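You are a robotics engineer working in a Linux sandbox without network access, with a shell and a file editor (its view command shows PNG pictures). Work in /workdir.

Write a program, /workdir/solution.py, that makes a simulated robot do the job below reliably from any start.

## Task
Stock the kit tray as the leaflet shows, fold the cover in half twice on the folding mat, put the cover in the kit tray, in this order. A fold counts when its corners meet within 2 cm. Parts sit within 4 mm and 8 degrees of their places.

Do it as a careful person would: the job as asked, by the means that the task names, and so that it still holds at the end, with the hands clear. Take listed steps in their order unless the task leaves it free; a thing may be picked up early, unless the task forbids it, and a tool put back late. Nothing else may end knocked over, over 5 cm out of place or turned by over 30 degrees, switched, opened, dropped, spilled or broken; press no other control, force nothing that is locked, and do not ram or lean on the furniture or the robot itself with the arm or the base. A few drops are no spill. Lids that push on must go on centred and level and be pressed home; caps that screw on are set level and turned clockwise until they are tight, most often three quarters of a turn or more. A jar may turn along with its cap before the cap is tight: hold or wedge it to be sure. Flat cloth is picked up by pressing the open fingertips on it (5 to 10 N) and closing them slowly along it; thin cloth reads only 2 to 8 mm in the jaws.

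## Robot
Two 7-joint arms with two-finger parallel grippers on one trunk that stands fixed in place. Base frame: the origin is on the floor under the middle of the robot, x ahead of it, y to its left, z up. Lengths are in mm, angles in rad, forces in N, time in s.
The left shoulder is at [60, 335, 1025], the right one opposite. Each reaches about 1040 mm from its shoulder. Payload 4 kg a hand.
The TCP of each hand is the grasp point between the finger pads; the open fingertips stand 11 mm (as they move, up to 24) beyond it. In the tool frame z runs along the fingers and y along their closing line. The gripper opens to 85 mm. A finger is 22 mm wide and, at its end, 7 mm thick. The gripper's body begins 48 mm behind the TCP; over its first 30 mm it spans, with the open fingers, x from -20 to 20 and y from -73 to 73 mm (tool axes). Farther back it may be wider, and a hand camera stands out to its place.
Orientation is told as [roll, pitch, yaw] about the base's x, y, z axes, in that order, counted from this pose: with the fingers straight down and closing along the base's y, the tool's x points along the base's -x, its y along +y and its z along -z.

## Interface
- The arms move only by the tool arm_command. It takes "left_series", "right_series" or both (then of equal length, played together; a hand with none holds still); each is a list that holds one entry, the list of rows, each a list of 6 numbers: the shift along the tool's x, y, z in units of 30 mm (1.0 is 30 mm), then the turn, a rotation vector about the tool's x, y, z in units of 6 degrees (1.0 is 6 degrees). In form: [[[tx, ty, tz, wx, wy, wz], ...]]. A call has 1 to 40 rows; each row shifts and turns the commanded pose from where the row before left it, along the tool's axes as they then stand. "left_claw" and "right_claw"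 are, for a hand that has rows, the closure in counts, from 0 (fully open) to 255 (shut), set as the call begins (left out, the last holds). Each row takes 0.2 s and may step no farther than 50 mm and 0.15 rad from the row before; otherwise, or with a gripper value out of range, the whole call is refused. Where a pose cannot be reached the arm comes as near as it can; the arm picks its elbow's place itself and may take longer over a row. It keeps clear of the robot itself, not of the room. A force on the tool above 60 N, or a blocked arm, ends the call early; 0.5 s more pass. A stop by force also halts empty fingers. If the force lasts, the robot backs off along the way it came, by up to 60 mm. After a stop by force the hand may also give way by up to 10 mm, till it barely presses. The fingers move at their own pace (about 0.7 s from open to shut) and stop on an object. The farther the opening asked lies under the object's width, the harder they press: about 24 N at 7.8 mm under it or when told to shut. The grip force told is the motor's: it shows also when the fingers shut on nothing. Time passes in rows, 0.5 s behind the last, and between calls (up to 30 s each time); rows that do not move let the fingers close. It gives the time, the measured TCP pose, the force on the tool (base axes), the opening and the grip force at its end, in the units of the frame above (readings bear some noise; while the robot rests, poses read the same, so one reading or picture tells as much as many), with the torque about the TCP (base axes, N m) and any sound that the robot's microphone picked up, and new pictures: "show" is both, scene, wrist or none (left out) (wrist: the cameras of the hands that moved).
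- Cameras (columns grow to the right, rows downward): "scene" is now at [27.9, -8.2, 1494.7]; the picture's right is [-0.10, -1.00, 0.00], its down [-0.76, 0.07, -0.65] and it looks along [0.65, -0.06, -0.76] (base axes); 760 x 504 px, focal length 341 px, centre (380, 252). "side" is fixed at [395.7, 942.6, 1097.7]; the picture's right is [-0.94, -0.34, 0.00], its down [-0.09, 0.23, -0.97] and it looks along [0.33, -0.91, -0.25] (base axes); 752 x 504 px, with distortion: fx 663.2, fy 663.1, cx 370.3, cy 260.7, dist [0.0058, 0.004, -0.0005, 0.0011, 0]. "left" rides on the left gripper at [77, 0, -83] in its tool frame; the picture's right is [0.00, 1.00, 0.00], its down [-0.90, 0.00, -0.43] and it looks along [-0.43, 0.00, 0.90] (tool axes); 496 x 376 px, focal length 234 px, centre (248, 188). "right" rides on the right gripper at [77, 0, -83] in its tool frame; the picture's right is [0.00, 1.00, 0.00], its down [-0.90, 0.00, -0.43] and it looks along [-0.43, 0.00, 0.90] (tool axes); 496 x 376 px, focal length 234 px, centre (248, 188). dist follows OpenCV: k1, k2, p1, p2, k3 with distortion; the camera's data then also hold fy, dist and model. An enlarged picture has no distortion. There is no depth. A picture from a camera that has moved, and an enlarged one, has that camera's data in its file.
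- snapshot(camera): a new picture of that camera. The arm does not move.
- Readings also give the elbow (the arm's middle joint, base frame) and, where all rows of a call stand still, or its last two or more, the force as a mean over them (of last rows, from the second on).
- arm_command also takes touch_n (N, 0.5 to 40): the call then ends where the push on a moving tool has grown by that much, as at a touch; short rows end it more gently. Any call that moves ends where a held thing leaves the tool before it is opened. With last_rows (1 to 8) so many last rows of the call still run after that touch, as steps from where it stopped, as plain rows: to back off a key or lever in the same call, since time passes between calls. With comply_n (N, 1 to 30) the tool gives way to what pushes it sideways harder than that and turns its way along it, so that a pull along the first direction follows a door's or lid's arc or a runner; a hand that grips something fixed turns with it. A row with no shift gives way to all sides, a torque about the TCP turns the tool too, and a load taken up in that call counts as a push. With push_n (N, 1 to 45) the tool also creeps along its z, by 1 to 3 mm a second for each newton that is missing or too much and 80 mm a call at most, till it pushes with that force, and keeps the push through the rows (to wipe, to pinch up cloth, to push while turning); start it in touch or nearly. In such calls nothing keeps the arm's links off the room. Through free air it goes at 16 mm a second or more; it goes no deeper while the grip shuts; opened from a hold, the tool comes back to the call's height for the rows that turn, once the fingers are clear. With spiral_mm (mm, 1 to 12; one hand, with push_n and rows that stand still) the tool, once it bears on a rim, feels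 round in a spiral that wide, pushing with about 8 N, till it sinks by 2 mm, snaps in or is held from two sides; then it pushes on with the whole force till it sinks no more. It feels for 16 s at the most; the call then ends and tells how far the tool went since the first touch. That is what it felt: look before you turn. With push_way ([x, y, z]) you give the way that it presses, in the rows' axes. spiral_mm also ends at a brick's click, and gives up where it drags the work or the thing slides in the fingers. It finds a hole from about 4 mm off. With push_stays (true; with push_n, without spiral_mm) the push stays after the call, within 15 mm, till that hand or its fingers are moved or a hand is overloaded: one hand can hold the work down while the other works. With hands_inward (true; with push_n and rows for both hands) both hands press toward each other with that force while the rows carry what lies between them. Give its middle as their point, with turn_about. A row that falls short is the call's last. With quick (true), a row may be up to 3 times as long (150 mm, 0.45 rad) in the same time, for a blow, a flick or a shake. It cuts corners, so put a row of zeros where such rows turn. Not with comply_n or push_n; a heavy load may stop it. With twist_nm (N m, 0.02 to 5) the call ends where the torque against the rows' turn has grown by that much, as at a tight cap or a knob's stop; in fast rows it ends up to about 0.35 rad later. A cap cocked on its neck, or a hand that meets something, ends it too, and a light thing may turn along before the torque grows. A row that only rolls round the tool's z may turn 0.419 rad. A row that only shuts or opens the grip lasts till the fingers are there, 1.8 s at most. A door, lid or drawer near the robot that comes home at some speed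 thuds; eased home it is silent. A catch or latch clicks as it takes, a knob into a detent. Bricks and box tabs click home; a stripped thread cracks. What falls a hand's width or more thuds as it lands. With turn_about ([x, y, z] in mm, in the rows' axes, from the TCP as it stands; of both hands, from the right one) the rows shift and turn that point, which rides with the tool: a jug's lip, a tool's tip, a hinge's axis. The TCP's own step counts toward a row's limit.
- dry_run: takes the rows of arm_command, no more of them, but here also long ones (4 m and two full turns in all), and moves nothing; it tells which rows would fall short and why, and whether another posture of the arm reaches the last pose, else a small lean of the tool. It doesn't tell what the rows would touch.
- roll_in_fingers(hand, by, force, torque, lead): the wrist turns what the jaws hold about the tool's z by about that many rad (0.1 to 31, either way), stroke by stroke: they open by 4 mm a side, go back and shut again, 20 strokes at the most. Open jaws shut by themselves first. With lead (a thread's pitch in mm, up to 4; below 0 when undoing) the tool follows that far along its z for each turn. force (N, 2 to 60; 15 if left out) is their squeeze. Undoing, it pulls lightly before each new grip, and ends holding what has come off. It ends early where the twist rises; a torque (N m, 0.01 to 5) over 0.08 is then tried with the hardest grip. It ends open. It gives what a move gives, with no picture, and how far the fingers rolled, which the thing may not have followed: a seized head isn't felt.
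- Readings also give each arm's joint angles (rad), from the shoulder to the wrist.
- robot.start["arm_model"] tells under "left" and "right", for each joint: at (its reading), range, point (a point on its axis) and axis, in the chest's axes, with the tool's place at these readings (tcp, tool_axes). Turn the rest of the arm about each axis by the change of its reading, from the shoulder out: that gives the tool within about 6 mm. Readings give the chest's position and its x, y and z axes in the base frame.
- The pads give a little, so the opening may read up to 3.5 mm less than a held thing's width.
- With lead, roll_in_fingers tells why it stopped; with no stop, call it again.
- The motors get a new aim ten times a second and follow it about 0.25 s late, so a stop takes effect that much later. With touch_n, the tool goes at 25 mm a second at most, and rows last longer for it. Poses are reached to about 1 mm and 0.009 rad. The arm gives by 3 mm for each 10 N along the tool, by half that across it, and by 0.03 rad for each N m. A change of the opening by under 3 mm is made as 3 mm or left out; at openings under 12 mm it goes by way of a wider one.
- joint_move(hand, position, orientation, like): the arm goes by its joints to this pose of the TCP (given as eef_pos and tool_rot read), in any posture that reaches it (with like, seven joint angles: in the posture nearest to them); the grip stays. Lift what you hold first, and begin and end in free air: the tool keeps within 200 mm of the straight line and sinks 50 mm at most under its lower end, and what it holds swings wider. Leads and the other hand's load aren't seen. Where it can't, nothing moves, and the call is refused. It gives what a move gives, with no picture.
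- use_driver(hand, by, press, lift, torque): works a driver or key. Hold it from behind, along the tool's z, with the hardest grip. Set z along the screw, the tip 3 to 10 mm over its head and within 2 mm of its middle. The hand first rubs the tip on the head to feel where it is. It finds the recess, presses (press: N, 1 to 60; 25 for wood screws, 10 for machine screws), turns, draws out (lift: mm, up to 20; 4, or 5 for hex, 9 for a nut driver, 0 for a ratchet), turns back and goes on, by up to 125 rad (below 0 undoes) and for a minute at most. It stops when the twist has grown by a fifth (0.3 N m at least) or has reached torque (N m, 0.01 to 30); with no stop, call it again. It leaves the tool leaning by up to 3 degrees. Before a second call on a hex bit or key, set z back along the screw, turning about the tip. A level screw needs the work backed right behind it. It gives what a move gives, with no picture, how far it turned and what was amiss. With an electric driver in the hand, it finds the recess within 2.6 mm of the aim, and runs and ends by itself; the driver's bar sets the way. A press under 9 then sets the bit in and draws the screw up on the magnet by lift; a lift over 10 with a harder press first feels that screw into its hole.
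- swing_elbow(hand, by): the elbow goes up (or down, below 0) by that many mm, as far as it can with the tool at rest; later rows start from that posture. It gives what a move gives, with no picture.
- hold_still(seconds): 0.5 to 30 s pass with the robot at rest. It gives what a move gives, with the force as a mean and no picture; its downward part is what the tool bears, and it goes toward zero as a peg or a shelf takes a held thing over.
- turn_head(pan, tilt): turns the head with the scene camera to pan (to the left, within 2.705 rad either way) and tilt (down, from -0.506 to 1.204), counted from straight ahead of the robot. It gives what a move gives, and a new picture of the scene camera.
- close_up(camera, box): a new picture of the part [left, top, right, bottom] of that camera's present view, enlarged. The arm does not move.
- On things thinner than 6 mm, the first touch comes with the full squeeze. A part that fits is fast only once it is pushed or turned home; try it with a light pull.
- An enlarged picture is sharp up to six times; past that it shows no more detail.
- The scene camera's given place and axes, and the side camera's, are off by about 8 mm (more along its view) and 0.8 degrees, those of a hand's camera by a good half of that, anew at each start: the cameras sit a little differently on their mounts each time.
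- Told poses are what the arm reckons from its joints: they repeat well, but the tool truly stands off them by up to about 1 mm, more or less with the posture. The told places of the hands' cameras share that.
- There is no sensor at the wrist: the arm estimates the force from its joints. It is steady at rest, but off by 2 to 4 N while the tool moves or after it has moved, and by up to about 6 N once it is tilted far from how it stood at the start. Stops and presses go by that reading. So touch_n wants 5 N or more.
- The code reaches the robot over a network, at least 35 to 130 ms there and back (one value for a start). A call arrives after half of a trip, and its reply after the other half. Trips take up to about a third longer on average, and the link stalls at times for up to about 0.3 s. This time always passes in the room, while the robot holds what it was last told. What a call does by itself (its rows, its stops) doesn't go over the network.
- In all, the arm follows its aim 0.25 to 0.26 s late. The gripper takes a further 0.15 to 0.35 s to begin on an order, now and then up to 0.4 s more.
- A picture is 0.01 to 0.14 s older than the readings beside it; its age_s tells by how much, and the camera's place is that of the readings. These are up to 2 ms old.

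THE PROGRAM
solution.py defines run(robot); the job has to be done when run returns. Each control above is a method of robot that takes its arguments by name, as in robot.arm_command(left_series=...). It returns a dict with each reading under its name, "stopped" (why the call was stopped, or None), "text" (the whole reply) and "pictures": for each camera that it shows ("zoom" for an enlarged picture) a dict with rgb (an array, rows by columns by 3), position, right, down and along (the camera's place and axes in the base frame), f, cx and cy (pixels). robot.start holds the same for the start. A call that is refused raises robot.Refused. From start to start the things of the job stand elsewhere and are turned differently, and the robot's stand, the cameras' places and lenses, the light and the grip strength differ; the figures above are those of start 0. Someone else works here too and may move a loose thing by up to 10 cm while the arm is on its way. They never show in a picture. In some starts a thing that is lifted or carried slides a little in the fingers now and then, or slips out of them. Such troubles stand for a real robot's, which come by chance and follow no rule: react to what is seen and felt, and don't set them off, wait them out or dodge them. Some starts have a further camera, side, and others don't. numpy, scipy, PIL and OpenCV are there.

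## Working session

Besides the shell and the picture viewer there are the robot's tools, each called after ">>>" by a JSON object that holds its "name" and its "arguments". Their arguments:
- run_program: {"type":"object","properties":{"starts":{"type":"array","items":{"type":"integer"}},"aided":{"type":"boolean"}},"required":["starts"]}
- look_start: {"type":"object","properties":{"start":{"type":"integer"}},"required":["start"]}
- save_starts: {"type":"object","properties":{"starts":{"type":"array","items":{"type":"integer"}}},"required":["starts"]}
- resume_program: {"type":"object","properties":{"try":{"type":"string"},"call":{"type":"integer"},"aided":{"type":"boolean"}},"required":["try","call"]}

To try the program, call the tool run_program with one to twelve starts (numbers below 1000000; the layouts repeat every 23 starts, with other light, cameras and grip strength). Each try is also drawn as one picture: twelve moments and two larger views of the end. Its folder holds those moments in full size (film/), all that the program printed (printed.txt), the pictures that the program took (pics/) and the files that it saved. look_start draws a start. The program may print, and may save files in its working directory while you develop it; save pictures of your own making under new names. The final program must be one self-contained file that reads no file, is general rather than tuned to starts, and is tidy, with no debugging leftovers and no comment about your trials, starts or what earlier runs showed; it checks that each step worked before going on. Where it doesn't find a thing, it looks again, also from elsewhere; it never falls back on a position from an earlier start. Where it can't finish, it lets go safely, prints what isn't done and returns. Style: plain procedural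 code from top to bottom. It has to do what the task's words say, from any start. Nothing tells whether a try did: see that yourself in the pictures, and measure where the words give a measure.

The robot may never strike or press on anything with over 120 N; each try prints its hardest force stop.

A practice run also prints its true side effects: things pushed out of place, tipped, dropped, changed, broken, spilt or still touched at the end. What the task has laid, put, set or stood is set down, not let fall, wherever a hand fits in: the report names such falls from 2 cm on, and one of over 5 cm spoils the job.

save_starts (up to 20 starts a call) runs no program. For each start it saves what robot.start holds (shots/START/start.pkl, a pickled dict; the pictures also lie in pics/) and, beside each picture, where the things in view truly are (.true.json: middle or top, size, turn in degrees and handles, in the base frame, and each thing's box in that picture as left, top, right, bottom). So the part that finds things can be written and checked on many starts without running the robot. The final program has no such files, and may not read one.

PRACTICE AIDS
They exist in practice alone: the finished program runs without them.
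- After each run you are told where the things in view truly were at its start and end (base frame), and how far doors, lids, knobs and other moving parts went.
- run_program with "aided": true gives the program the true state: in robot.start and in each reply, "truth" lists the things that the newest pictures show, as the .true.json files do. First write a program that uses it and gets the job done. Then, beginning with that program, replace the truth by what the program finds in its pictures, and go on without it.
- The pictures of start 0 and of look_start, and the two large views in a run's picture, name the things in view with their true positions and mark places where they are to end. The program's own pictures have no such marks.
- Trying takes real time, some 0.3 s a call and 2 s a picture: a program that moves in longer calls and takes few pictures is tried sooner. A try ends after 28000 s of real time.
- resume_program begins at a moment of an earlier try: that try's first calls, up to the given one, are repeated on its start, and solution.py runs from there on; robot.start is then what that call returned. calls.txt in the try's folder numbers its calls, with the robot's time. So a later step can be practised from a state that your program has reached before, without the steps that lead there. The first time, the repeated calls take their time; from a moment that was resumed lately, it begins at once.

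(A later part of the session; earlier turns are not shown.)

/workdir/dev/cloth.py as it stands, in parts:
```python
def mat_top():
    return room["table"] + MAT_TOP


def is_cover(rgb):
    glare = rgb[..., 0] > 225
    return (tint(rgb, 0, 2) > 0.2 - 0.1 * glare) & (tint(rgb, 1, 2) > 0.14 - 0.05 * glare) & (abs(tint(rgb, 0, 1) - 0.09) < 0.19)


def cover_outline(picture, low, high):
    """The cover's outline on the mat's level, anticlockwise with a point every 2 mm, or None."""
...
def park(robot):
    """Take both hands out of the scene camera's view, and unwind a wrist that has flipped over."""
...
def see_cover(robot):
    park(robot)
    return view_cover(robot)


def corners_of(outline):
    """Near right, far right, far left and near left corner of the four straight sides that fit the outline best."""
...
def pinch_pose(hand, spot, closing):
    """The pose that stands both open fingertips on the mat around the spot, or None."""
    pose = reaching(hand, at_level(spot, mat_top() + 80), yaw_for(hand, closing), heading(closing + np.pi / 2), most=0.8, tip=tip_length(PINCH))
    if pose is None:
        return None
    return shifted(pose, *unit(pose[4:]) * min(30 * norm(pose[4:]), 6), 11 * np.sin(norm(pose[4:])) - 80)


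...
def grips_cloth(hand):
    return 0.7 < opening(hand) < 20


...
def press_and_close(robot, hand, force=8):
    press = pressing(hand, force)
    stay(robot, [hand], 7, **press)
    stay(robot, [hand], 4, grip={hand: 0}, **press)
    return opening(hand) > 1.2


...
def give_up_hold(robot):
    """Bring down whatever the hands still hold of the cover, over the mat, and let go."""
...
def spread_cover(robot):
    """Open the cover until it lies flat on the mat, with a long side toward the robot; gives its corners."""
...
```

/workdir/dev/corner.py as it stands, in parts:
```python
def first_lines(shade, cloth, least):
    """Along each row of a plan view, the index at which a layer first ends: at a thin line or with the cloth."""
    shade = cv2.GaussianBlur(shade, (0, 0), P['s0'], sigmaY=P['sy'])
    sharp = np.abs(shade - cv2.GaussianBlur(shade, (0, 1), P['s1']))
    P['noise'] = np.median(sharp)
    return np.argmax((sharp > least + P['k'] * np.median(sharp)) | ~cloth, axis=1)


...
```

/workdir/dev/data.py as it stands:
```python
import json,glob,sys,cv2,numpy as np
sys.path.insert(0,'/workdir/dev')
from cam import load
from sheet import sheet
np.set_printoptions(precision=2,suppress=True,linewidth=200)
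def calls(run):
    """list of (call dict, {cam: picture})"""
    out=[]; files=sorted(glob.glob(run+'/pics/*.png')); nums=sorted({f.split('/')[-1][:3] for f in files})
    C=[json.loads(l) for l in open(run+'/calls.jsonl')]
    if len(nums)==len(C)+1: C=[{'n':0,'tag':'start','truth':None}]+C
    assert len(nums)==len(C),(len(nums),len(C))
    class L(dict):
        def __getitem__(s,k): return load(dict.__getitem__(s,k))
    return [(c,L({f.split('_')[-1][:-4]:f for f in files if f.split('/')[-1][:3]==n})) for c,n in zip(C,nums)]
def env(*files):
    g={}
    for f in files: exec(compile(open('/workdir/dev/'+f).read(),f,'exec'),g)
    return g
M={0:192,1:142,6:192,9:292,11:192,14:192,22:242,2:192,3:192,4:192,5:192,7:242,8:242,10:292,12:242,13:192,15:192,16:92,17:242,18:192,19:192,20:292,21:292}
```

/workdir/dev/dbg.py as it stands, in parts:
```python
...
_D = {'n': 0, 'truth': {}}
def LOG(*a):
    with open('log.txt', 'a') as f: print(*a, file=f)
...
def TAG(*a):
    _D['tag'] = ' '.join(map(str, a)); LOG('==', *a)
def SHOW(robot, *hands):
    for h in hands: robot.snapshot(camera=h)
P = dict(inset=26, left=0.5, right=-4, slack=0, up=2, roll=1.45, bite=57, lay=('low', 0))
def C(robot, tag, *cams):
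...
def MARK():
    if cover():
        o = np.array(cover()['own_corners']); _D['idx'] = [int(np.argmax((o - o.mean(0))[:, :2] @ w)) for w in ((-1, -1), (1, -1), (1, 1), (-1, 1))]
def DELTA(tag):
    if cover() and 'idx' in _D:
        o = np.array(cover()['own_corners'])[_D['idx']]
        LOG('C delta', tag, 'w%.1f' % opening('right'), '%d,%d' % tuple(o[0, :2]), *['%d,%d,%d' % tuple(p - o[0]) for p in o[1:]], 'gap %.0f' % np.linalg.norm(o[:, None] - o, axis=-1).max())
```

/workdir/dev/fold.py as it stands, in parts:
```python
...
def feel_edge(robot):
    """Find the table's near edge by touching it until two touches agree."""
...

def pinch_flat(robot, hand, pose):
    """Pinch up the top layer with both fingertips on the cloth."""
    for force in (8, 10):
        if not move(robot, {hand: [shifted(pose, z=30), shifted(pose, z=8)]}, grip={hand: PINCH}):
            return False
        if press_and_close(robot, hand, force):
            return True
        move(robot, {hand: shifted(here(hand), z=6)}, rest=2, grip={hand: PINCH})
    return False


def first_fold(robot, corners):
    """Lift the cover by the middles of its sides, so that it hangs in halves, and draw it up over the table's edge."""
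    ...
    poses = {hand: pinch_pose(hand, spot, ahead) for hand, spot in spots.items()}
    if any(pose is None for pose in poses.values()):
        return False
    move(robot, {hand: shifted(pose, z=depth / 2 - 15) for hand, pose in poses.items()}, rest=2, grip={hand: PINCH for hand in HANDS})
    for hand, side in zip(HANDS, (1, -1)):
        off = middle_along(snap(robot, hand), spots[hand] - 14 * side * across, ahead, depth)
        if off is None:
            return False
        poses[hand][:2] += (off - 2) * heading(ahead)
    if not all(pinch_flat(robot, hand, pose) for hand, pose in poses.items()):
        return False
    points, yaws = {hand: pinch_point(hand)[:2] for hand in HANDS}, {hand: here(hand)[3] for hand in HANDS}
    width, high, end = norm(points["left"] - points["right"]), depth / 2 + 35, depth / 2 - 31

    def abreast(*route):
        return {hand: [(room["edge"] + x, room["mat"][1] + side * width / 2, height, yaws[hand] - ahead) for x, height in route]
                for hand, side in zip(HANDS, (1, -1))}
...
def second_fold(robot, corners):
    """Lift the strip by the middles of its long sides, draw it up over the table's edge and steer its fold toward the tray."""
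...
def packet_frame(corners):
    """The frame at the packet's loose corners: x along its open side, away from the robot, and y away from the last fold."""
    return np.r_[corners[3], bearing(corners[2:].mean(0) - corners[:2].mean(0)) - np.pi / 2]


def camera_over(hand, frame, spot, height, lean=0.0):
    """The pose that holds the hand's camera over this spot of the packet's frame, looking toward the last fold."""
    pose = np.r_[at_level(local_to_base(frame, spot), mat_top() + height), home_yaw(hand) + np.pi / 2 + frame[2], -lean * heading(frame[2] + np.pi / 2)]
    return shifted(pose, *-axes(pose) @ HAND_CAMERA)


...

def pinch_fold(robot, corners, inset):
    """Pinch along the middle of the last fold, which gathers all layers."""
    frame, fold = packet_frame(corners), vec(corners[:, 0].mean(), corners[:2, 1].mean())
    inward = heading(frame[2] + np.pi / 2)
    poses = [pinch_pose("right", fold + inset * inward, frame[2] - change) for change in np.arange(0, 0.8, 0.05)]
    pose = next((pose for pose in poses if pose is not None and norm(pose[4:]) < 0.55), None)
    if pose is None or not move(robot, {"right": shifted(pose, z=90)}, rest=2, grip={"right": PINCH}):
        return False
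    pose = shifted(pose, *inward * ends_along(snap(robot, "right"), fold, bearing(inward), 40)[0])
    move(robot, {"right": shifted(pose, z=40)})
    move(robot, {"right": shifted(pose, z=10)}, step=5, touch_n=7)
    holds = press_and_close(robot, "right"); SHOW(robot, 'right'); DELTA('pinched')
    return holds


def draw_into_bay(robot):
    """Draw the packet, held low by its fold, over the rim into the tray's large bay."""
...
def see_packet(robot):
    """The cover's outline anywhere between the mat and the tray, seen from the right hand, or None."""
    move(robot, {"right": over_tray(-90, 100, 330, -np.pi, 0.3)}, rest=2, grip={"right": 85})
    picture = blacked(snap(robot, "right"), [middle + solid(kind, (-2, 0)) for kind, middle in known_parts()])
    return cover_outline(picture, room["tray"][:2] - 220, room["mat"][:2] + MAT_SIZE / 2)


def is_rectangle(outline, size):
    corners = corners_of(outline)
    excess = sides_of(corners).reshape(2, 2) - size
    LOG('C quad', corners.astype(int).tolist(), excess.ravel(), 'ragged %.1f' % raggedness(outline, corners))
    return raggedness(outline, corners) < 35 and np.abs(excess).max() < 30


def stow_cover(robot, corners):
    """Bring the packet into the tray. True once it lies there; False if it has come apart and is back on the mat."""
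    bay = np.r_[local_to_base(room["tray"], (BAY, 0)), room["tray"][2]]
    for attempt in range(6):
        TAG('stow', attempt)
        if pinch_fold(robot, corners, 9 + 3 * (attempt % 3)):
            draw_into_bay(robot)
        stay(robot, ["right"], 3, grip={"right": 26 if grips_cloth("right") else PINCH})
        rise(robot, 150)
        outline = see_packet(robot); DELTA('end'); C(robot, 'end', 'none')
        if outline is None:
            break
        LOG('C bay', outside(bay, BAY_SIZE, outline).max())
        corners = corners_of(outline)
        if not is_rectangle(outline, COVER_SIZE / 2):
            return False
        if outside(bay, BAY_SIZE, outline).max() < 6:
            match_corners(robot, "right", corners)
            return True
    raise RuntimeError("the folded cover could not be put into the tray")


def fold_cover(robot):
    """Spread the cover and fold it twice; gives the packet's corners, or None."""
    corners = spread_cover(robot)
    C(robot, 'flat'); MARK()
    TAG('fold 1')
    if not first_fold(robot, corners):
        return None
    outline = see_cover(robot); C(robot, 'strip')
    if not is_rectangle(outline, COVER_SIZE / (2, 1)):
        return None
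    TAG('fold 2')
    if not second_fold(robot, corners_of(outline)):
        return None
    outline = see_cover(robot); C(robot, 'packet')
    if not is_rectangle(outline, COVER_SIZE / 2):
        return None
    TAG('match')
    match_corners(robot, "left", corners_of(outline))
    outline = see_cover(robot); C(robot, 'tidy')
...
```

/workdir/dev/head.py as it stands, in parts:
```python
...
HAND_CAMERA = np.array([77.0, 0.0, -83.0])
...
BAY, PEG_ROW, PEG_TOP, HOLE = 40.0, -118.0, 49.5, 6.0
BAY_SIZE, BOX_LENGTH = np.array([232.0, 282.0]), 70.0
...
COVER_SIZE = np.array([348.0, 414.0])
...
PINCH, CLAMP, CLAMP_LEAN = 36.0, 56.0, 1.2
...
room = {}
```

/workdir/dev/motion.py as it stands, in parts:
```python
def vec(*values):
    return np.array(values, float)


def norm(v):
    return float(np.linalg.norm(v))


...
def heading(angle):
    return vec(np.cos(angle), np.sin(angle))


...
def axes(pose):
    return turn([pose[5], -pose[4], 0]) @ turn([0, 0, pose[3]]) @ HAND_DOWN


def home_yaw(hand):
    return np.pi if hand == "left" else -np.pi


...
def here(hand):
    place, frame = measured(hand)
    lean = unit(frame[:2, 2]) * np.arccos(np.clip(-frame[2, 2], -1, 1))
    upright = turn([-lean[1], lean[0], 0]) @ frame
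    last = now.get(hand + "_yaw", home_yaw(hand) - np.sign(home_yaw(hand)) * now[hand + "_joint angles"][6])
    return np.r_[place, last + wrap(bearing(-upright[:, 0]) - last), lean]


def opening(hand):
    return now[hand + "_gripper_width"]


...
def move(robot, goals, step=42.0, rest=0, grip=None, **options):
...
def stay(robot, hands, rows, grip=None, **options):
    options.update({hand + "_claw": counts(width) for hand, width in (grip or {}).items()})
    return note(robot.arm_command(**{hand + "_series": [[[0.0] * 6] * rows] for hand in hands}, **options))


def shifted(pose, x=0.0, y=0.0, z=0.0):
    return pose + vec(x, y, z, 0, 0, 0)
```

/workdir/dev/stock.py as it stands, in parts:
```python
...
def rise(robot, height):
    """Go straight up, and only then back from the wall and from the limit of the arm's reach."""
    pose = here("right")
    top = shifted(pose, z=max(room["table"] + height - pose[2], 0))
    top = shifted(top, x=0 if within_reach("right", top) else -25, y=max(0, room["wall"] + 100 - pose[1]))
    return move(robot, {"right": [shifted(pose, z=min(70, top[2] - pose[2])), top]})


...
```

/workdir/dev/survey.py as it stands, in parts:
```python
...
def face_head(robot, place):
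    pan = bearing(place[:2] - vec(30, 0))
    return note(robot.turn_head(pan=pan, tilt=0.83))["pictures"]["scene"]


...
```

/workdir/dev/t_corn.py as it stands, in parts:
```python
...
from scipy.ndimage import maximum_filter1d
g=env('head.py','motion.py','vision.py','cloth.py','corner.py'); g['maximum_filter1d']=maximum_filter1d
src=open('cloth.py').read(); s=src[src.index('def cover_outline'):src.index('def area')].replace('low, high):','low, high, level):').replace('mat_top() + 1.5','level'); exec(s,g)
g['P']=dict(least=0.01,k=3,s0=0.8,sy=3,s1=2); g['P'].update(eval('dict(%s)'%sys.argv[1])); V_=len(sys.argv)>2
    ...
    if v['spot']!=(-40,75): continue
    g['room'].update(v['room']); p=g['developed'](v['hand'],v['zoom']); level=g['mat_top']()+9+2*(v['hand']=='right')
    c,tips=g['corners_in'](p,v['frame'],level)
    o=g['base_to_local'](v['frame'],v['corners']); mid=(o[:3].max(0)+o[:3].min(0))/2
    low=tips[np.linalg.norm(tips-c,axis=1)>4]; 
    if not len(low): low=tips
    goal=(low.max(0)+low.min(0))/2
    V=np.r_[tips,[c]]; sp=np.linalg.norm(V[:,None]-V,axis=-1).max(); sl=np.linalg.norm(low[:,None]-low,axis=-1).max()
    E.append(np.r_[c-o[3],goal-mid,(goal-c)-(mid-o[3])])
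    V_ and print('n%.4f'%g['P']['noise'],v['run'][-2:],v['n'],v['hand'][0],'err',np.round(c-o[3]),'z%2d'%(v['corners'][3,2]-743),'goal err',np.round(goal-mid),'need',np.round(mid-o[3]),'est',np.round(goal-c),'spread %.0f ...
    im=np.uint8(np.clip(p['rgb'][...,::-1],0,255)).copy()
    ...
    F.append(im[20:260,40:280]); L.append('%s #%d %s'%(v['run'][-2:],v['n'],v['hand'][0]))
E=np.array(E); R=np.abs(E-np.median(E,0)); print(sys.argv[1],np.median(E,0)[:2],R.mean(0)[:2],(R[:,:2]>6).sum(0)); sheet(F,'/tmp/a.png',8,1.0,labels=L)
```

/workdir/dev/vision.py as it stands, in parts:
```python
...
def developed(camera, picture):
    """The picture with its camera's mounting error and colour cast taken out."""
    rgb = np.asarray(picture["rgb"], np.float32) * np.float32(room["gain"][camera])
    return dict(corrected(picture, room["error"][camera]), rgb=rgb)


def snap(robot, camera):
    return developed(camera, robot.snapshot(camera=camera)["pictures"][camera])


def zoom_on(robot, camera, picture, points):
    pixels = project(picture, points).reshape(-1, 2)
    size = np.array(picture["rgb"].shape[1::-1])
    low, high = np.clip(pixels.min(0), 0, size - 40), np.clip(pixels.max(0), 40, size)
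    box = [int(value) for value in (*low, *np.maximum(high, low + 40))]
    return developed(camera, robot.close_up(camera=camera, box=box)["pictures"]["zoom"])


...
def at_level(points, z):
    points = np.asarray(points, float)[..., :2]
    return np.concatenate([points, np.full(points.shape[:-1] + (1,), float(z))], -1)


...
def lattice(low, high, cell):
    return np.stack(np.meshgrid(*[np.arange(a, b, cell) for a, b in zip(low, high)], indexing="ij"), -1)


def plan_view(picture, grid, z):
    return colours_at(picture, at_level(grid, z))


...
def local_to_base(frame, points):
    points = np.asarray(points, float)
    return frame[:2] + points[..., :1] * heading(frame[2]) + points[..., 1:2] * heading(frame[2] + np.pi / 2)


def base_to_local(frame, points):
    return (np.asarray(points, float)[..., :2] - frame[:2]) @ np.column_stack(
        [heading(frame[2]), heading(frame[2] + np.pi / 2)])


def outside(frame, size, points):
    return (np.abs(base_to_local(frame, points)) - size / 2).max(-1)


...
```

```bash
cd /workdir/dev; cp fold.py fold_050.py; python - <<'EOF'
s=open('fold.py').read()
a=s.index('def camera_over'); b=s.index('def pinch_fold')
s=s[:a]+'''def first_lines(view):
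    """In each row of a plan view, the index at which the top layer ends: at a fine line or with the cloth."""
    shade = cv2.GaussianBlur(np.log(np.ascontiguousarray(view).sum(-1) + 10), (0, 0), 0.8, sigmaY=3)
    sharp = np.abs(shade - cv2.GaussianBlur(shade, (0, 1), 2))
    return np.argmax((sharp > 0.008 + 4 * np.median(sharp)) | ~is_cover(view), axis=1)


def corners_in(picture, frame):
    """In the packet's frame: the top layer's corner, and the corners of lower layers that stand out beyond it."""
    outline = cover_outline(picture, frame[:2] - 80, frame[:2] + 80)
    if outline is None:
        raise RuntimeError("the folded cover's corners were not found")
    outline = base_to_local(frame, outline)
    inward = outline @ (1, -1)
    tips = outline[(inward == minimum_filter1d(inward, 7, mode="wrap")) & (inward < inward.min() + 32)]
    top = outer = outline[np.argmin(inward)]
    for _ in range(3):
        grid = lattice((top[0] + 4, outer[1] - 42), (top[0] + 28, outer[1] + 30), 0.4)
        y = outer[1] - 42 + 0.4 * np.median(first_lines(plan_view(picture, local_to_base(frame, grid), mat_top() + 1.5)))
        grid = lattice((outer[0] - 30, y - 18), (outer[0] + 28, y - 2), 0.4)[::-1].transpose(1, 0, 2)
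        top = vec(outer[0] + 28 - 0.4 * np.median(first_lines(plan_view(picture, local_to_base(frame, grid), mat_top() + 1.5))), y)
    lower = tips[np.linalg.norm(tips - top, axis=1) > 5]
    return top, lower if len(lower) else tips


def see_corners(robot, hand, frame):
    """Look at the packet's loose corners from beyond them: the top one, its way to the lower ones, and their spread."""
    pose = np.r_[at_level(local_to_base(frame, (-40, 75)), mat_top() + 200), home_yaw(hand) + np.pi / 2 + frame[2], 0, 0]
    move(robot, {hand: shifted(pose, *-axes(pose) @ HAND_CAMERA)}, rest=2, grip={hand: 85})
    region = at_level(local_to_base(frame, lattice((-45, -85), (96, 46), 10)), mat_top())
    top, lower = corners_in(zoom_on(robot, hand, snap(robot, hand), region), frame)
    LOG('C view', '#%d' % _D['n'], True, hand, frame.tolist(), (-40, 75), 200, 0, _D.get('idx'))
    way = (lower.min(0) + lower.max(0)) / 2 - top + (3.5, -6 if len(lower) == 1 else -4)
    LOG('C corners', top, lower.round().tolist(), 'way', way)
    DELTA('seen')
    return top, way, np.linalg.norm(lower[:, None] - lower, axis=-1).max()


def pull_top(robot, hand, frame, spot, way):
    """Pinch up the top layer at a spot of the packet's frame, and put it down again farther along this way."""
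    pose = pinch_pose(hand, local_to_base(frame, spot), frame[2] + np.pi / 2)
    if pose is not None and move(robot, {hand: shifted(pose, z=80)}, grip={hand: PINCH}) and pinch_flat(robot, hand, pose, 6.5):
        DELTA('top pinch %.1f' % opening(hand))
        one_layer = opening(hand) < 4
        lifted, shift = shifted(here(hand), z=12), local_to_base(frame, way * one_layer + (0, 2)) - frame[:2]
        move(robot, {hand: [lifted, shifted(lifted, *shift), shifted(lifted, *shift, -6)]}, step=6, rest=1)
    stay(robot, [hand], 3, grip={hand: 30})
    move(robot, {hand: shifted(here(hand), z=90)}, step=20)


def match_corners(robot, hand, corners, lead=None):
    """Draw the top layer's corner onto the lower ones; true if all the corners that show then meet.

    With a lead, the corner is drawn that much farther, and a packet whose lower layers do not match is left alone.
    """
    frame = packet_frame(corners)
    for attempt in range(3):
        top, way, spread = see_corners(robot, hand, frame)
        if lead is not None and (spread > 18 or way[0] < -13 - 9 * attempt):
            return False
        if norm(way) < 8 + 2 * attempt or attempt == 2:
            break
        pull_top(robot, hand, frame, top + (45, -P['inset']), way + (0, lead or 0))
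    return spread < 20 and norm(way) < 12


'''+s[b:]
s=s.replace('''def pinch_flat(robot, hand, pose):
    """Pinch up the top layer with both fingertips on the cloth."""
    for force in (8, 10):''','''def pinch_flat(robot, hand, pose, least=8):
    """Pinch up the top layer with both fingertips on the cloth."""
    for force in (least, least + 2):''')
s=s.replace("poses[hand][:2] += (off - 2) * heading(ahead)","poses[hand][:2] += (off - 1) * heading(ahead)")
s=s.replace('''    holds = press_and_close(robot, "right"); SHOW(robot, 'right'); DELTA('pinched')
    return holds
''','''    return press_and_close(robot, "right")
''')
a=s.index('def stow_cover')
s=s[:a]+'''def stow_cover(robot, corners):
    """Bring the packet into the tray; gives its corners there, or None if it has come apart on the way."""
    bay = np.r_[local_to_base(room["tray"], (BAY, 0)), room["tray"][2]]
    for attempt in range(6):
        TAG('stow', attempt)
        if pinch_fold(robot, corners, 9 + 3 * (attempt % 3)):
            DELTA('pinched')
            draw_into_bay(robot)
        stay(robot, ["right"], 3, grip={"right": 26 if grips_cloth("right") else PINCH})
        rise(robot, 150)
        outline = see_packet(robot)
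        DELTA('end')
        C(robot, 'end', 'none')
        if outline is None:
            break
        LOG('C bay', outside(bay, BAY_SIZE, outline).max())
        corners = corners_of(outline)
        if not is_rectangle(outline, COVER_SIZE / 2):
            return None
        if outside(bay, BAY_SIZE, outline).max() < 6:
            return corners
    raise RuntimeError("the folded cover could not be put into the tray")


def fold_cover(robot, strict):
    """Spread the cover and fold it twice; gives the packet's corners, or None if it has to be done again."""
    corners = spread_cover(robot)
    C(robot, 'flat')
    MARK()
    TAG('fold 1')
    if not first_fold(robot, corners):
        return None
    outline = see_cover(robot)
    C(robot, 'strip')
    TAG('fold 2')
    if not (is_rectangle(outline, COVER_SIZE / (2, 1)) and second_fold(robot, corners_of(outline))):
        return None
    outline = see_cover(robot)
    C(robot, 'packet')
    TAG('match')
    if not (is_rectangle(outline, COVER_SIZE / 2) and (match_corners(robot, "left", corners_of(outline), 4) or not strict)):
        return None
    outline = see_cover(robot)
    C(robot, 'tidy')
    return corners_of(outline) if is_rectangle(outline, COVER_SIZE / 2) else None


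def pack_cover(robot):
    park(robot)
    feel_edge(robot)
    room["scene"] = developed("scene", face_head(robot, room["mat"][:2] - vec(0, 100)))
    LOG('ROOM', {k: v for k, v in room.items() if k not in ('arm_model', 'scene')})
    for attempt in range(6):
        corners = fold_cover(robot, attempt < 4)
        corners = None if corners is None else stow_cover(robot, corners)
        if corners is not None:
            if not match_corners(robot, "right", corners):
                print("Not done as asked: the cover lies in the tray, but its corners seem not to meet.")
            return
        LOG('C again')
        give_up_hold(robot)
    raise RuntimeError("the cover could not be folded")
'''
open('fold.py','w').write(s)
s=open('t_corn.py').read()
s=s.replace("'cloth.py','corner.py')","'cloth.py','fold.py')")
s=s[:s.index("src=open")]+s[s.index("g['P']"):]
s=s.replace("level=g['mat_top']()+9+2*(v['hand']=='right')","level=g['mat_top']()+1.5").replace("c,tips=g['corners_in'](p,v['frame'],level)","c,tips=g['corners_in'](p,v['frame'])").replace("'n%.4f'%g['P']['noise'],","")
s=s.replace("    low=tips[np.linalg.norm(tips-c,axis=1)>4]; \n    if not len(low): low=tips\n","    low=tips\n").replace("goal=(low.max(0)+low.min(0))/2","goal=(low.max(0)+low.min(0))/2+(3.5,-6 if len(low)==1 else -4)").replace("np.median(E,0)[:2],R.mean(0)[:2]","np.median(E,0),R.mean(0)")
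open('t_corn.py','w').write(s)
EOF
python t_corn.py k=1 v | cut -c1-125
```

```text
62 262 l err [  3. -12.] z20 goal err [ 2. -6.] need [12.  3.] est [10. 10.] spread 34 low 34 true xy 30 low 30 3d 32 2
62 280 l err [  6. -11.] z22 goal err [ 3. -4.] need [ 1. -2.] est [-1.  5.] spread 33 low 33 true xy 29 low 29 3d 30 2
79 251 l err [ 4. -3.] z11 goal err [9. 1.] need [7. 7.] est [12. 12.] spread 20 low 0 true xy 18 low 18 3d 19 1
79 267 l err [ 4. -4.] z16 goal err [ 7. -0.] need [-0. -1.] est [3. 2.] spread 8 low 0 true xy 19 low 19 3d 19 1
79 289 r err [ 4. -4.] z16 goal err [ 9. -3.] need [3. 8.] est [7. 9.] spread 15 low 0 true xy 15 low 14 3d 16 1
79 305 r err [ 4. -5.] z18 goal err [ 8. -3.] need [-3. -4.] est [ 1. -2.] spread 5 low 0 true xy 14 low 14 3d 15 1
90 453 l err [ 4. -6.] z13 goal err [ 3. -0.] need [3. 3.] est [2. 9.] spread 15 low 0 true xy 11 low 11 3d 16 1
90 478 r err [ 6. -7.] z14 goal err [ 8. -6.] need [10. 15.] est [12. 16.] spread 24 low 0 true xy 22 low 8 3d 25 1
90 494 r err [ 6. -7.] z15 goal err [10. -5.] need [-2.  2.] est [2. 3.] spread 9 low 0 true xy 8 low 8 3d 14 1
91 277 l err [ 6. -6.] z12 goal err [ 5. -5.] need [-3.  1.] est [-4.  2.] spread 20 low 20 true xy 19 low 19 3d 19 2
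91 302 r err [ 9. -7.] z15 goal err [ 6. -7.] need [-1. 14.] est [-3. 14.] spread 25 low 14 true xy 21 low 15 3d 23 2
91 318 r err [ 8. -8.] z17 goal err [ 7. -5.] need [-2.  3.] est [-3.  6.] spread 17 low 15 true xy 16 low 16 3d 17 2
92 238 l err [ 3. -3.] z 6 goal err [ 6. -4.] need [1. 2.] est [5. 0.] spread 7 low 0 true xy 7 low 7 3d 8 1
92 263 r err [ 3. -3.] z 8 goal err [ 2. -9.] need [ 1. -1.] est [ 0. -7.] spread 3 low 0 true xy 7 low 7 3d 7 1
93 297 l err [ 2. -0.] z 5 goal err [  1. -10.] need [ 4. 24.] est [ 3. 15.] spread 21 low 0 true xy 26 low 7 3d 26 1
93 313 l err [1. 2.] z 2 goal err [ 2. -3.] need [-0. -4.] est [ 1. -9.] spread 4 low 0 true xy 9 low 9 3d 9 1
93 335 r err [ 4. -1.] z 7 goal err [ 2. -3.] need [3. 5.] est [0. 3.] spread 9 low 0 true xy 14 low 14 3d 14 1
94 287 l err [ 2. -8.] z11 goal err [ -1. -10.] need [-4. -7.] est [-8. -9.] spread 12 low 0 true xy 13 low 11 3d 16 1
94 303 l err [ 2. -7.] z 7 goal err [ 2. -8.] need [ 3. -2.] est [ 2. -4.] spread 3 low 0 true xy 5 low 5 3d 8 1
94 325 r err [ 3. -6.] z12 goal err [ 2. -9.] need [ 2. 11.] est [1. 8.] spread 15 low 0 true xy 12 low 6 3d 15 1
94 341 r err [ 6. -6.] z16 goal err [ 2. -8.] need [-0.  3.] est [-5.  2.] spread 11 low 0 true xy 8 low 8 3d 14 1
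95 329 l err [3. 1.] z 8 goal err [ 4. -6.] need [18. 29.] est [19. 23.] spread 36 low 12 true xy 40 low 15 3d 41 2
95 345 l err [ 6. -2.] z19 goal err [ 1. -3.] need [ 2. 10.] est [-4.  9.] spread 16 low 0 true xy 15 low 13 3d 21 1
95 358 l err [ 5. -5.] z20 goal err [3. 3.] need [-4.  5.] est [-6. 12.] spread 21 low 0 true xy 20 low 20 3d 23 1
95 380 r err [ 6. -2.] z14 goal err [6. 8.] need [5. 1.] est [ 4. 12.] spread 18 low 0 true xy 31 low 31 3d 31 1
96 318 l err [ 3. -5.] z13 goal err [ 3. -7.] need [17. 28.] est [17. 26.] spread 39 low 13 true xy 36 low 13 3d 39 2
96 334 l err [ 3. -9.] z24 goal err [ 3. -8.] need [-6.  6.] est [-6.  7.] spread 17 low 14 true xy 14 low 14 3d 26 2
96 347 l err [  1. -11.] z25 goal err [ 4. -6.] need [-1.  8.] est [ 1. 12.] spread 22 low 14 true xy 13 low 13 3d 27 2
96 369 r err [ 5. -9.] z21 goal err [ 5. -7.] need [ 5. 22.] est [ 5. 24.] spread 37 low 20 true xy 30 low 17 3d 35 2
96 385 r err [ -2. -10.] z18 goal err [ 5. -7.] need [-27. -15.] est [-20. -12.] spread 33 low 19 true xy 40 low 16 3d 40 2
96 398 r err [  0. -13.] z24 goal err [ 5. -7.] need [-1.  3.] est [3. 9.] spread 21 low 20 true xy 19 low 19 3d 24 2
97 235 l err [ 5. -3.] z 5 goal err [ 2. -7.] need [ 7. 18.] est [ 4. 14.] spread 20 low 0 true xy 24 low 9 3d 28 1
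97 251 l err [4. 0.] z11 goal err [ 3. -7.] need [ 2. 11.] est [1. 3.] spread 9 low 0 true xy 17 low 11 3d 21 1
97 264 l err [ 6. -3.] z14 goal err [ 3. -9.] need [-5. -8.] est [ -9. -14.] spread 14 low 0 true xy 14 low 11 3d 19 1
97 286 r err [ 7. -5.] z13 goal err [ 8. -7.] need [0. 5.] est [2. 3.] spread 9 low 0 true xy 8 low 7 3d 14 1
98 258 l err [ 5. -4.] z 9 goal err [ 0. -9.] need [ 7. 11.] est [3. 5.] spread 11 low 0 true xy 15 low 7 3d 17 1
98 274 l err [ 5. -7.] z17 goal err [ 4. -5.] need [-5. -4.] est [-6. -2.] spread 13 low 9 true xy 11 low 9 3d 18 2
98 287 l err [ 4. -6.] z14 goal err [-2. -9.] need [ 2. -1.] est [-4. -5.] spread 7 low 0 true xy 9 low 9 3d 15 1
98 309 r err [ 4. -6.] z12 goal err [ 3. -6.] need [ 5. 11.] est [ 4. 11.] spread 20 low 12 true xy 17 low 12 3d 20 2
98 325 r err [ 4. -5.] z13 goal err [ 3. -6.] need [-4. -3.] est [-5. -4.] spread 13 low 12 true xy 12 low 12 3d 15 2
99 353 l err [ 2. -8.] z11 goal err [ 3. -5.] need [21. 33.] est [22. 36.] spread 62 low 42 true xy 57 low 41 3d 58 3
99 369 l err [ 1. -8.] z14 goal err [6. 1.] need [-7. -5.] est [-1.  4.] spread 30 low 30 true xy 40 low 40 3d 40 2
99 382 l err [ 1. -9.] z13 goal err [-11.  -4.] need [ 1. -5.] est [-11.  -1.] spread 15 low 0 true xy 39 low 39 3d 39 1
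99 415 r err [ 3. -5.] z14 goal err [-8. -5.] need [8. 6.] est [-4.  6.] spread 14 low 0 true xy 38 low 38 3d 38 1
99 431 r err [ 3. -6.] z15 goal err [-8. -4.] need [-0.  0.] est [-11.   2.] spread 17 low 0 true xy 39 low 39 3d 39 1
k=1 [ 3.91 -5.6   3.22 -5.69 -0.63  0.84] [1.59 2.61 2.83 2.55 2.94 3.63] [0 5]
```

```bash
cd /workdir && ls dev && cat dev/mk.sh dev/head.py dev/dbg.py dev/exp12.py && wc -l dev/*.py | tail -80
```

```text
BA007.pkl
E007.pkl
base0.py
base1.py
box.pkl
cam.py
cl.sh
cloth.py
cloth_032.py
cloth_old.py
corner.py
data.py
dbg.py
exp10.py
exp11.py
exp12.py
exp2.py
exp3.py
exp4.py
exp5.py
exp6.py
exp7.py
exp8.py
exp9.py
exp_common.py
fold.py
fold_032.py
fold_047.py
fold_050.py
head.py
kin.py
lg.sh
mk.sh
mkr.py
motion.py
rescue.py
sheet.py
sl.sh
sp.sh
stock.py
survey.py
t_asym.py
t_ba.py
t_box.py
t_box2.py
t_cal.py
t_coarse.py
t_col.py
t_corn.py
t_corner.py
t_crop.py
t_fing.py
t_flat.py
t_fold.py
t_fold1.py
t_fold2.py
t_fold3.py
t_mock.py
t_peg.py
t_pick.py
t_pinch.py
t_pinch2.py
t_plan.py
t_red.py
t_resc.py
t_resc2.py
t_resc3.py
t_resc4.py
t_sheet.py
t_side.py
t_stage.py
t_tips.py
t_tray.py
t_view.py
t_view2.py
vision.py
x1.py
x10.py
x11.py
x12.py
x13.py
x14.py
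x15.py
x15b.py
x16.py
x17.py
x18.py
x19.py
x2.py
x20.py
x21.py
x22.py
x3.py
x4.py
x5.py
x6.py
x7.py
x8.py
x9.py
xc.py
#!/bin/bash
cd /workdir; cat "$@" > solution.py; python3 -m py_compile solution.py; date
"""Stock the kit tray, spread the cover, fold it twice and lay it in the tray.

Lengths are in mm, angles in rad. A hand pose is [x, y, z, yaw, lean_x, lean_y], where the lean
points the way in which the fingers tip out of the vertical. A frame on the table is [x, y, yaw].
"""
from itertools import product

import cv2
import numpy as np
from scipy.ndimage import minimum_filter1d
from scipy.optimize import least_squares
from scipy.spatial.transform import Rotation

UP = np.array([0.0, 0.0, 1.0])
HAND_DOWN = np.diag([-1.0, 1.0, -1.0])
SHOULDER = {"left": np.array([60.0, 335.0, 1025.0]), "right": np.array([60.0, -335.0, 1025.0])}
UPPER_ARM, FOREARM, WRIST_TO_TCP = 421.0, 314.4, 309.5
HAND_CAMERA = np.array([77.0, 0.0, -83.0])
EASY_JOINTS = [0.0, 0.25, 0.0, 1.75, 0.0, 1.15, 0.0]
WORKSPACE = (300, -950), (1350, 800)
HANDS, CAMERAS = ("left", "right"), ("left", "right", "scene")

MAT_SIZE, MAT_TOP = np.array([420.0, 500.0]), 2.0
TRAY_SIZE, TRAY_RIM, TRAY_FLOOR = np.array([320.0, 290.0]), 27.2, 4.0
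BAY, PEG_ROW, PEG_TOP, HOLE = 40.0, -118.0, 49.5, 6.0
BAY_SIZE, BOX_LENGTH = np.array([232.0, 282.0]), 70.0
# The tray's walls, ribs and pegs in its own frame: centre x and y, half sizes, height over the table.
TRAY_BLOCKS = np.array([(x, 0, 2, 145, TRAY_RIM) for x in (-158, -78, 158)] + [(0, y, 160, 2, TRAY_RIM) for y in (-143, 143)]
                       + [(PEG_ROW, y, 38, 1.5, 18) for y in (-126, -90)] + [(PEG_ROW, y, 4, 4, PEG_TOP) for y in (108, 36, -36)])
# Width across the jaws, height, and height of the fingertips over the part's foot when it is held.
PARTS = {"spool": (37.0, 66.0, 36.0), "coil": (50.0, 24.0, 9.0), "reel": (50.0, 25.0, 9.0), "box": (30.0, 45.0, 24.0)}
# The leaflet's steps: part, its place along the row of pegs, and its foot's height over the tray's floor.
KIT = [("spool", 108.0, 0.0), ("coil", 36.0, 0.0), ("reel", -36.0, 0.0),
       ("coil", 36.0, 24.0), ("reel", -36.0, 25.0), ("box", -108.0, 0.0)]
COVER_SIZE = np.array([348.0, 414.0])
# How far the jaws open to pinch cloth from above and to clamp it from the side, and the hand's lean for the clamp.
PINCH, CLAMP, CLAMP_LEAN = 36.0, 56.0, 1.2
CHANCE = np.random.default_rng(1)

now = {}
room = {}


import time as _time, pickle as _pickle, json as _json
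np.set_printoptions(precision=2, suppress=True, linewidth=220)
_D = {'n': 0, 'truth': {}}
def LOG(*a):
    with open('log.txt', 'a') as f: print(*a, file=f)
def cover():
    return _D['truth'].get('cover')
class Spy:
    def __init__(s, robot):
        s._r = robot; s.start = robot.start; s.Refused = robot.Refused
        for t in robot.start.get('truth') or []: _D['truth'][t['name']] = t
    def __getattr__(s, name):
        def call(**kw):
            _D['n'] += 1
            r = getattr(s._r, name)(**kw)
            hs = [h for h in ('left', 'right') if h + '_series' in kw or kw.get('hand') == h]
            o = {k: (round(v, 2) if isinstance(v, float) else v) for k, v in kw.items() if not k.endswith('_series') and k != 'push_way'}
            n = [len(kw[k][0]) for k in kw if k.endswith('_series')][:1]
            (hs or name == 'close_up') and LOG('#%d' % _D['n'], r.get('t', ''), name[:5], *n, *['%s=%s' % a for a in o.items()], *['|%s %s r%s F%s w%s e%d' % (h[0], r[h + '_eef_pos'], np.round(r[h + '_tool_rot'], 2).tolist(), r[h + '_force'], r[h + '_gripper_width'], r[h + '_elbow'][1]) for h in hs if h + '_eef_pos' in r])
            if hs:
                for l in r['text'].split('\n'):
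                    if not l.startswith(('t:', 'left_', 'right_', 'chest', 'head', 'left joints', 'right joints')): LOG('   !', l)
            for t in r.get('truth') or []: _D['truth'][t['name']] = t
            _D['all'] = r.get('truth')
            if room.get('held') and r.get('truth'):
                pl, fr = measured('right')
                for t in r['truth']:
                    if t['name'].endswith(room['held']['kind']) and norm(np.array(t['centre']) - pl) < 70: LOG('      inhand', fr.T @ (np.array(t['centre']) - pl), t['centre'], 'tilt', t.get('tilt'))
            c = cover()
            if c and c['own_corners'] != _D.get('lastc'):
                _D['lastc'] = c['own_corners']
                LOG('      cover', np.array(c['own_corners']).astype(int).tolist(), c['lies_open'], c['top_z'])
            if r.get('pictures'):
                with open('calls.jsonl', 'a') as f:
                    print(_json.dumps({'n': _D['n'], 'cams': list(r['pictures']), 'truth': r.get('truth'), 'tag': _D.get('tag'), 'now': {k: v for k, v in {**now, **r}.items() if k.startswith(('left_', 'right_'))}}), file=f)
            return r
        return call
def TAG(*a):
    _D['tag'] = ' '.join(map(str, a)); LOG('==', *a)
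def SHOW(robot, *hands):
    for h in hands: robot.snapshot(camera=h)
P = dict(inset=26, left=0.5, right=-4, slack=0, up=2, roll=1.45, bite=57, lay=('low', 0))
def C(robot, tag, *cams):
    for c in cams:
        if c == 't': zoom_on(robot, 'scene', room['scene'], at_level([room['tray'][:2] + d for d in ((-130, -170), (-130, 400), (180, 400), (180, -170))], 742))
        elif c != 'none': SHOW(robot, c)
    if not cams: zoom_on(robot, 'scene', room['scene'], at_level([room['mat'][:2] + d for d in ((-300, -330), (-300, 260), (220, 260), (220, -330))], 742))
    if not cover(): return True
    o = np.array(cover()['own_corners'])
    D = np.linalg.norm(o[:, None] - o, axis=-1)[np.triu_indices(4, 1)]
    LOG('C', tag, '#%d' % _D['n'], round(opening('left'), 1), round(opening('right'), 1), o.astype(int).tolist(), np.sort(D).astype(int).tolist())
    return True

def MARK():
    if cover():
        o = np.array(cover()['own_corners']); _D['idx'] = [int(np.argmax((o - o.mean(0))[:, :2] @ w)) for w in ((-1, -1), (1, -1), (1, 1), (-1, 1))]
def DELTA(tag):
    if cover() and 'idx' in _D:
        o = np.array(cover()['own_corners'])[_D['idx']]
        LOG('C delta', tag, 'w%.1f' % opening('right'), '%d,%d' % tuple(o[0, :2]), *['%d,%d,%d' % tuple(p - o[0]) for p in o[1:]], 'gap %.0f' % np.linalg.norm(o[:, None] - o, axis=-1).max())


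def run(robot):
    robot = Spy(robot); begin(robot)
    survey(robot)
    LOG('ROOM', {k: v for k, v in room.items() if k not in ('arm_model', 'scene')})
    try:
        stock_tray(robot)
    except RuntimeError as e:
        print('not done', e); LOG('C not done', e)
    try:
        TAG('edge')
        park(robot)
        feel_edge(robot)
        room["scene"] = developed("scene", face_head(robot, room["mat"][:2] - vec(0, 100)))
        LOG('ROOM', {k: v for k, v in room.items() if k not in ('arm_model', 'scene')})
        for attempt in range(2):
            packet = fold_cover(robot)
            if packet is not None:
                break
            print('fold failed'); give_up_hold(robot)
        else:
            return
        print('stowed', stow_cover(robot, packet))
    except RuntimeError as e:
        print('not done', e); LOG('C not done', e)
    24 dev/exp3.py
    11 dev/exp4.py
    25 dev/exp5.py
    26 dev/exp6.py
    30 dev/exp7.py
    23 dev/exp8.py
    30 dev/exp9.py
    57 dev/exp_common.py
   311 dev/fold.py
   200 dev/fold_032.py
   260 dev/fold_047.py
   262 dev/fold_050.py
    41 dev/head.py
    19 dev/kin.py
    22 dev/mkr.py
   185 dev/motion.py
   229 dev/rescue.py
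    18 dev/sheet.py
   239 dev/stock.py
    72 dev/survey.py
    23 dev/t_asym.py
    24 dev/t_ba.py
    18 dev/t_box.py
    18 dev/t_box2.py
    23 dev/t_cal.py
    19 dev/t_coarse.py
    18 dev/t_col.py
    24 dev/t_corn.py
    16 dev/t_corner.py
    13 dev/t_crop.py
    17 dev/t_fing.py
    41 dev/t_flat.py
    22 dev/t_fold.py
    24 dev/t_fold1.py
    18 dev/t_fold2.py
    18 dev/t_fold3.py
    35 dev/t_mock.py
    27 dev/t_peg.py
    14 dev/t_pick.py
    25 dev/t_pinch.py
    20 dev/t_pinch2.py
    20 dev/t_plan.py
    16 dev/t_red.py
    14 dev/t_resc.py
    26 dev/t_resc2.py
    27 dev/t_resc3.py
    31 dev/t_resc4.py
    11 dev/t_sheet.py
    11 dev/t_side.py
    25 dev/t_stage.py
    14 dev/t_tips.py
    11 dev/t_tray.py
    28 dev/t_view.py
    15 dev/t_view2.py
   342 dev/vision.py
    44 dev/x1.py
    68 dev/x10.py
    71 dev/x11.py
    53 dev/x12.py
    77 dev/x13.py
    54 dev/x14.py
   115 dev/x15.py
    36 dev/x15b.py
    88 dev/x16.py
     6 dev/x17.py
    42 dev/x18.py
    49 dev/x19.py
    40 dev/x2.py
     9 dev/x20.py
    31 dev/x21.py
    12 dev/x22.py
    30 dev/x3.py
    58 dev/x4.py
    46 dev/x5.py
    46 dev/x6.py
    46 dev/x7.py
    63 dev/x8.py
    63 dev/x9.py
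    45 dev/xc.py
  5801 total
```

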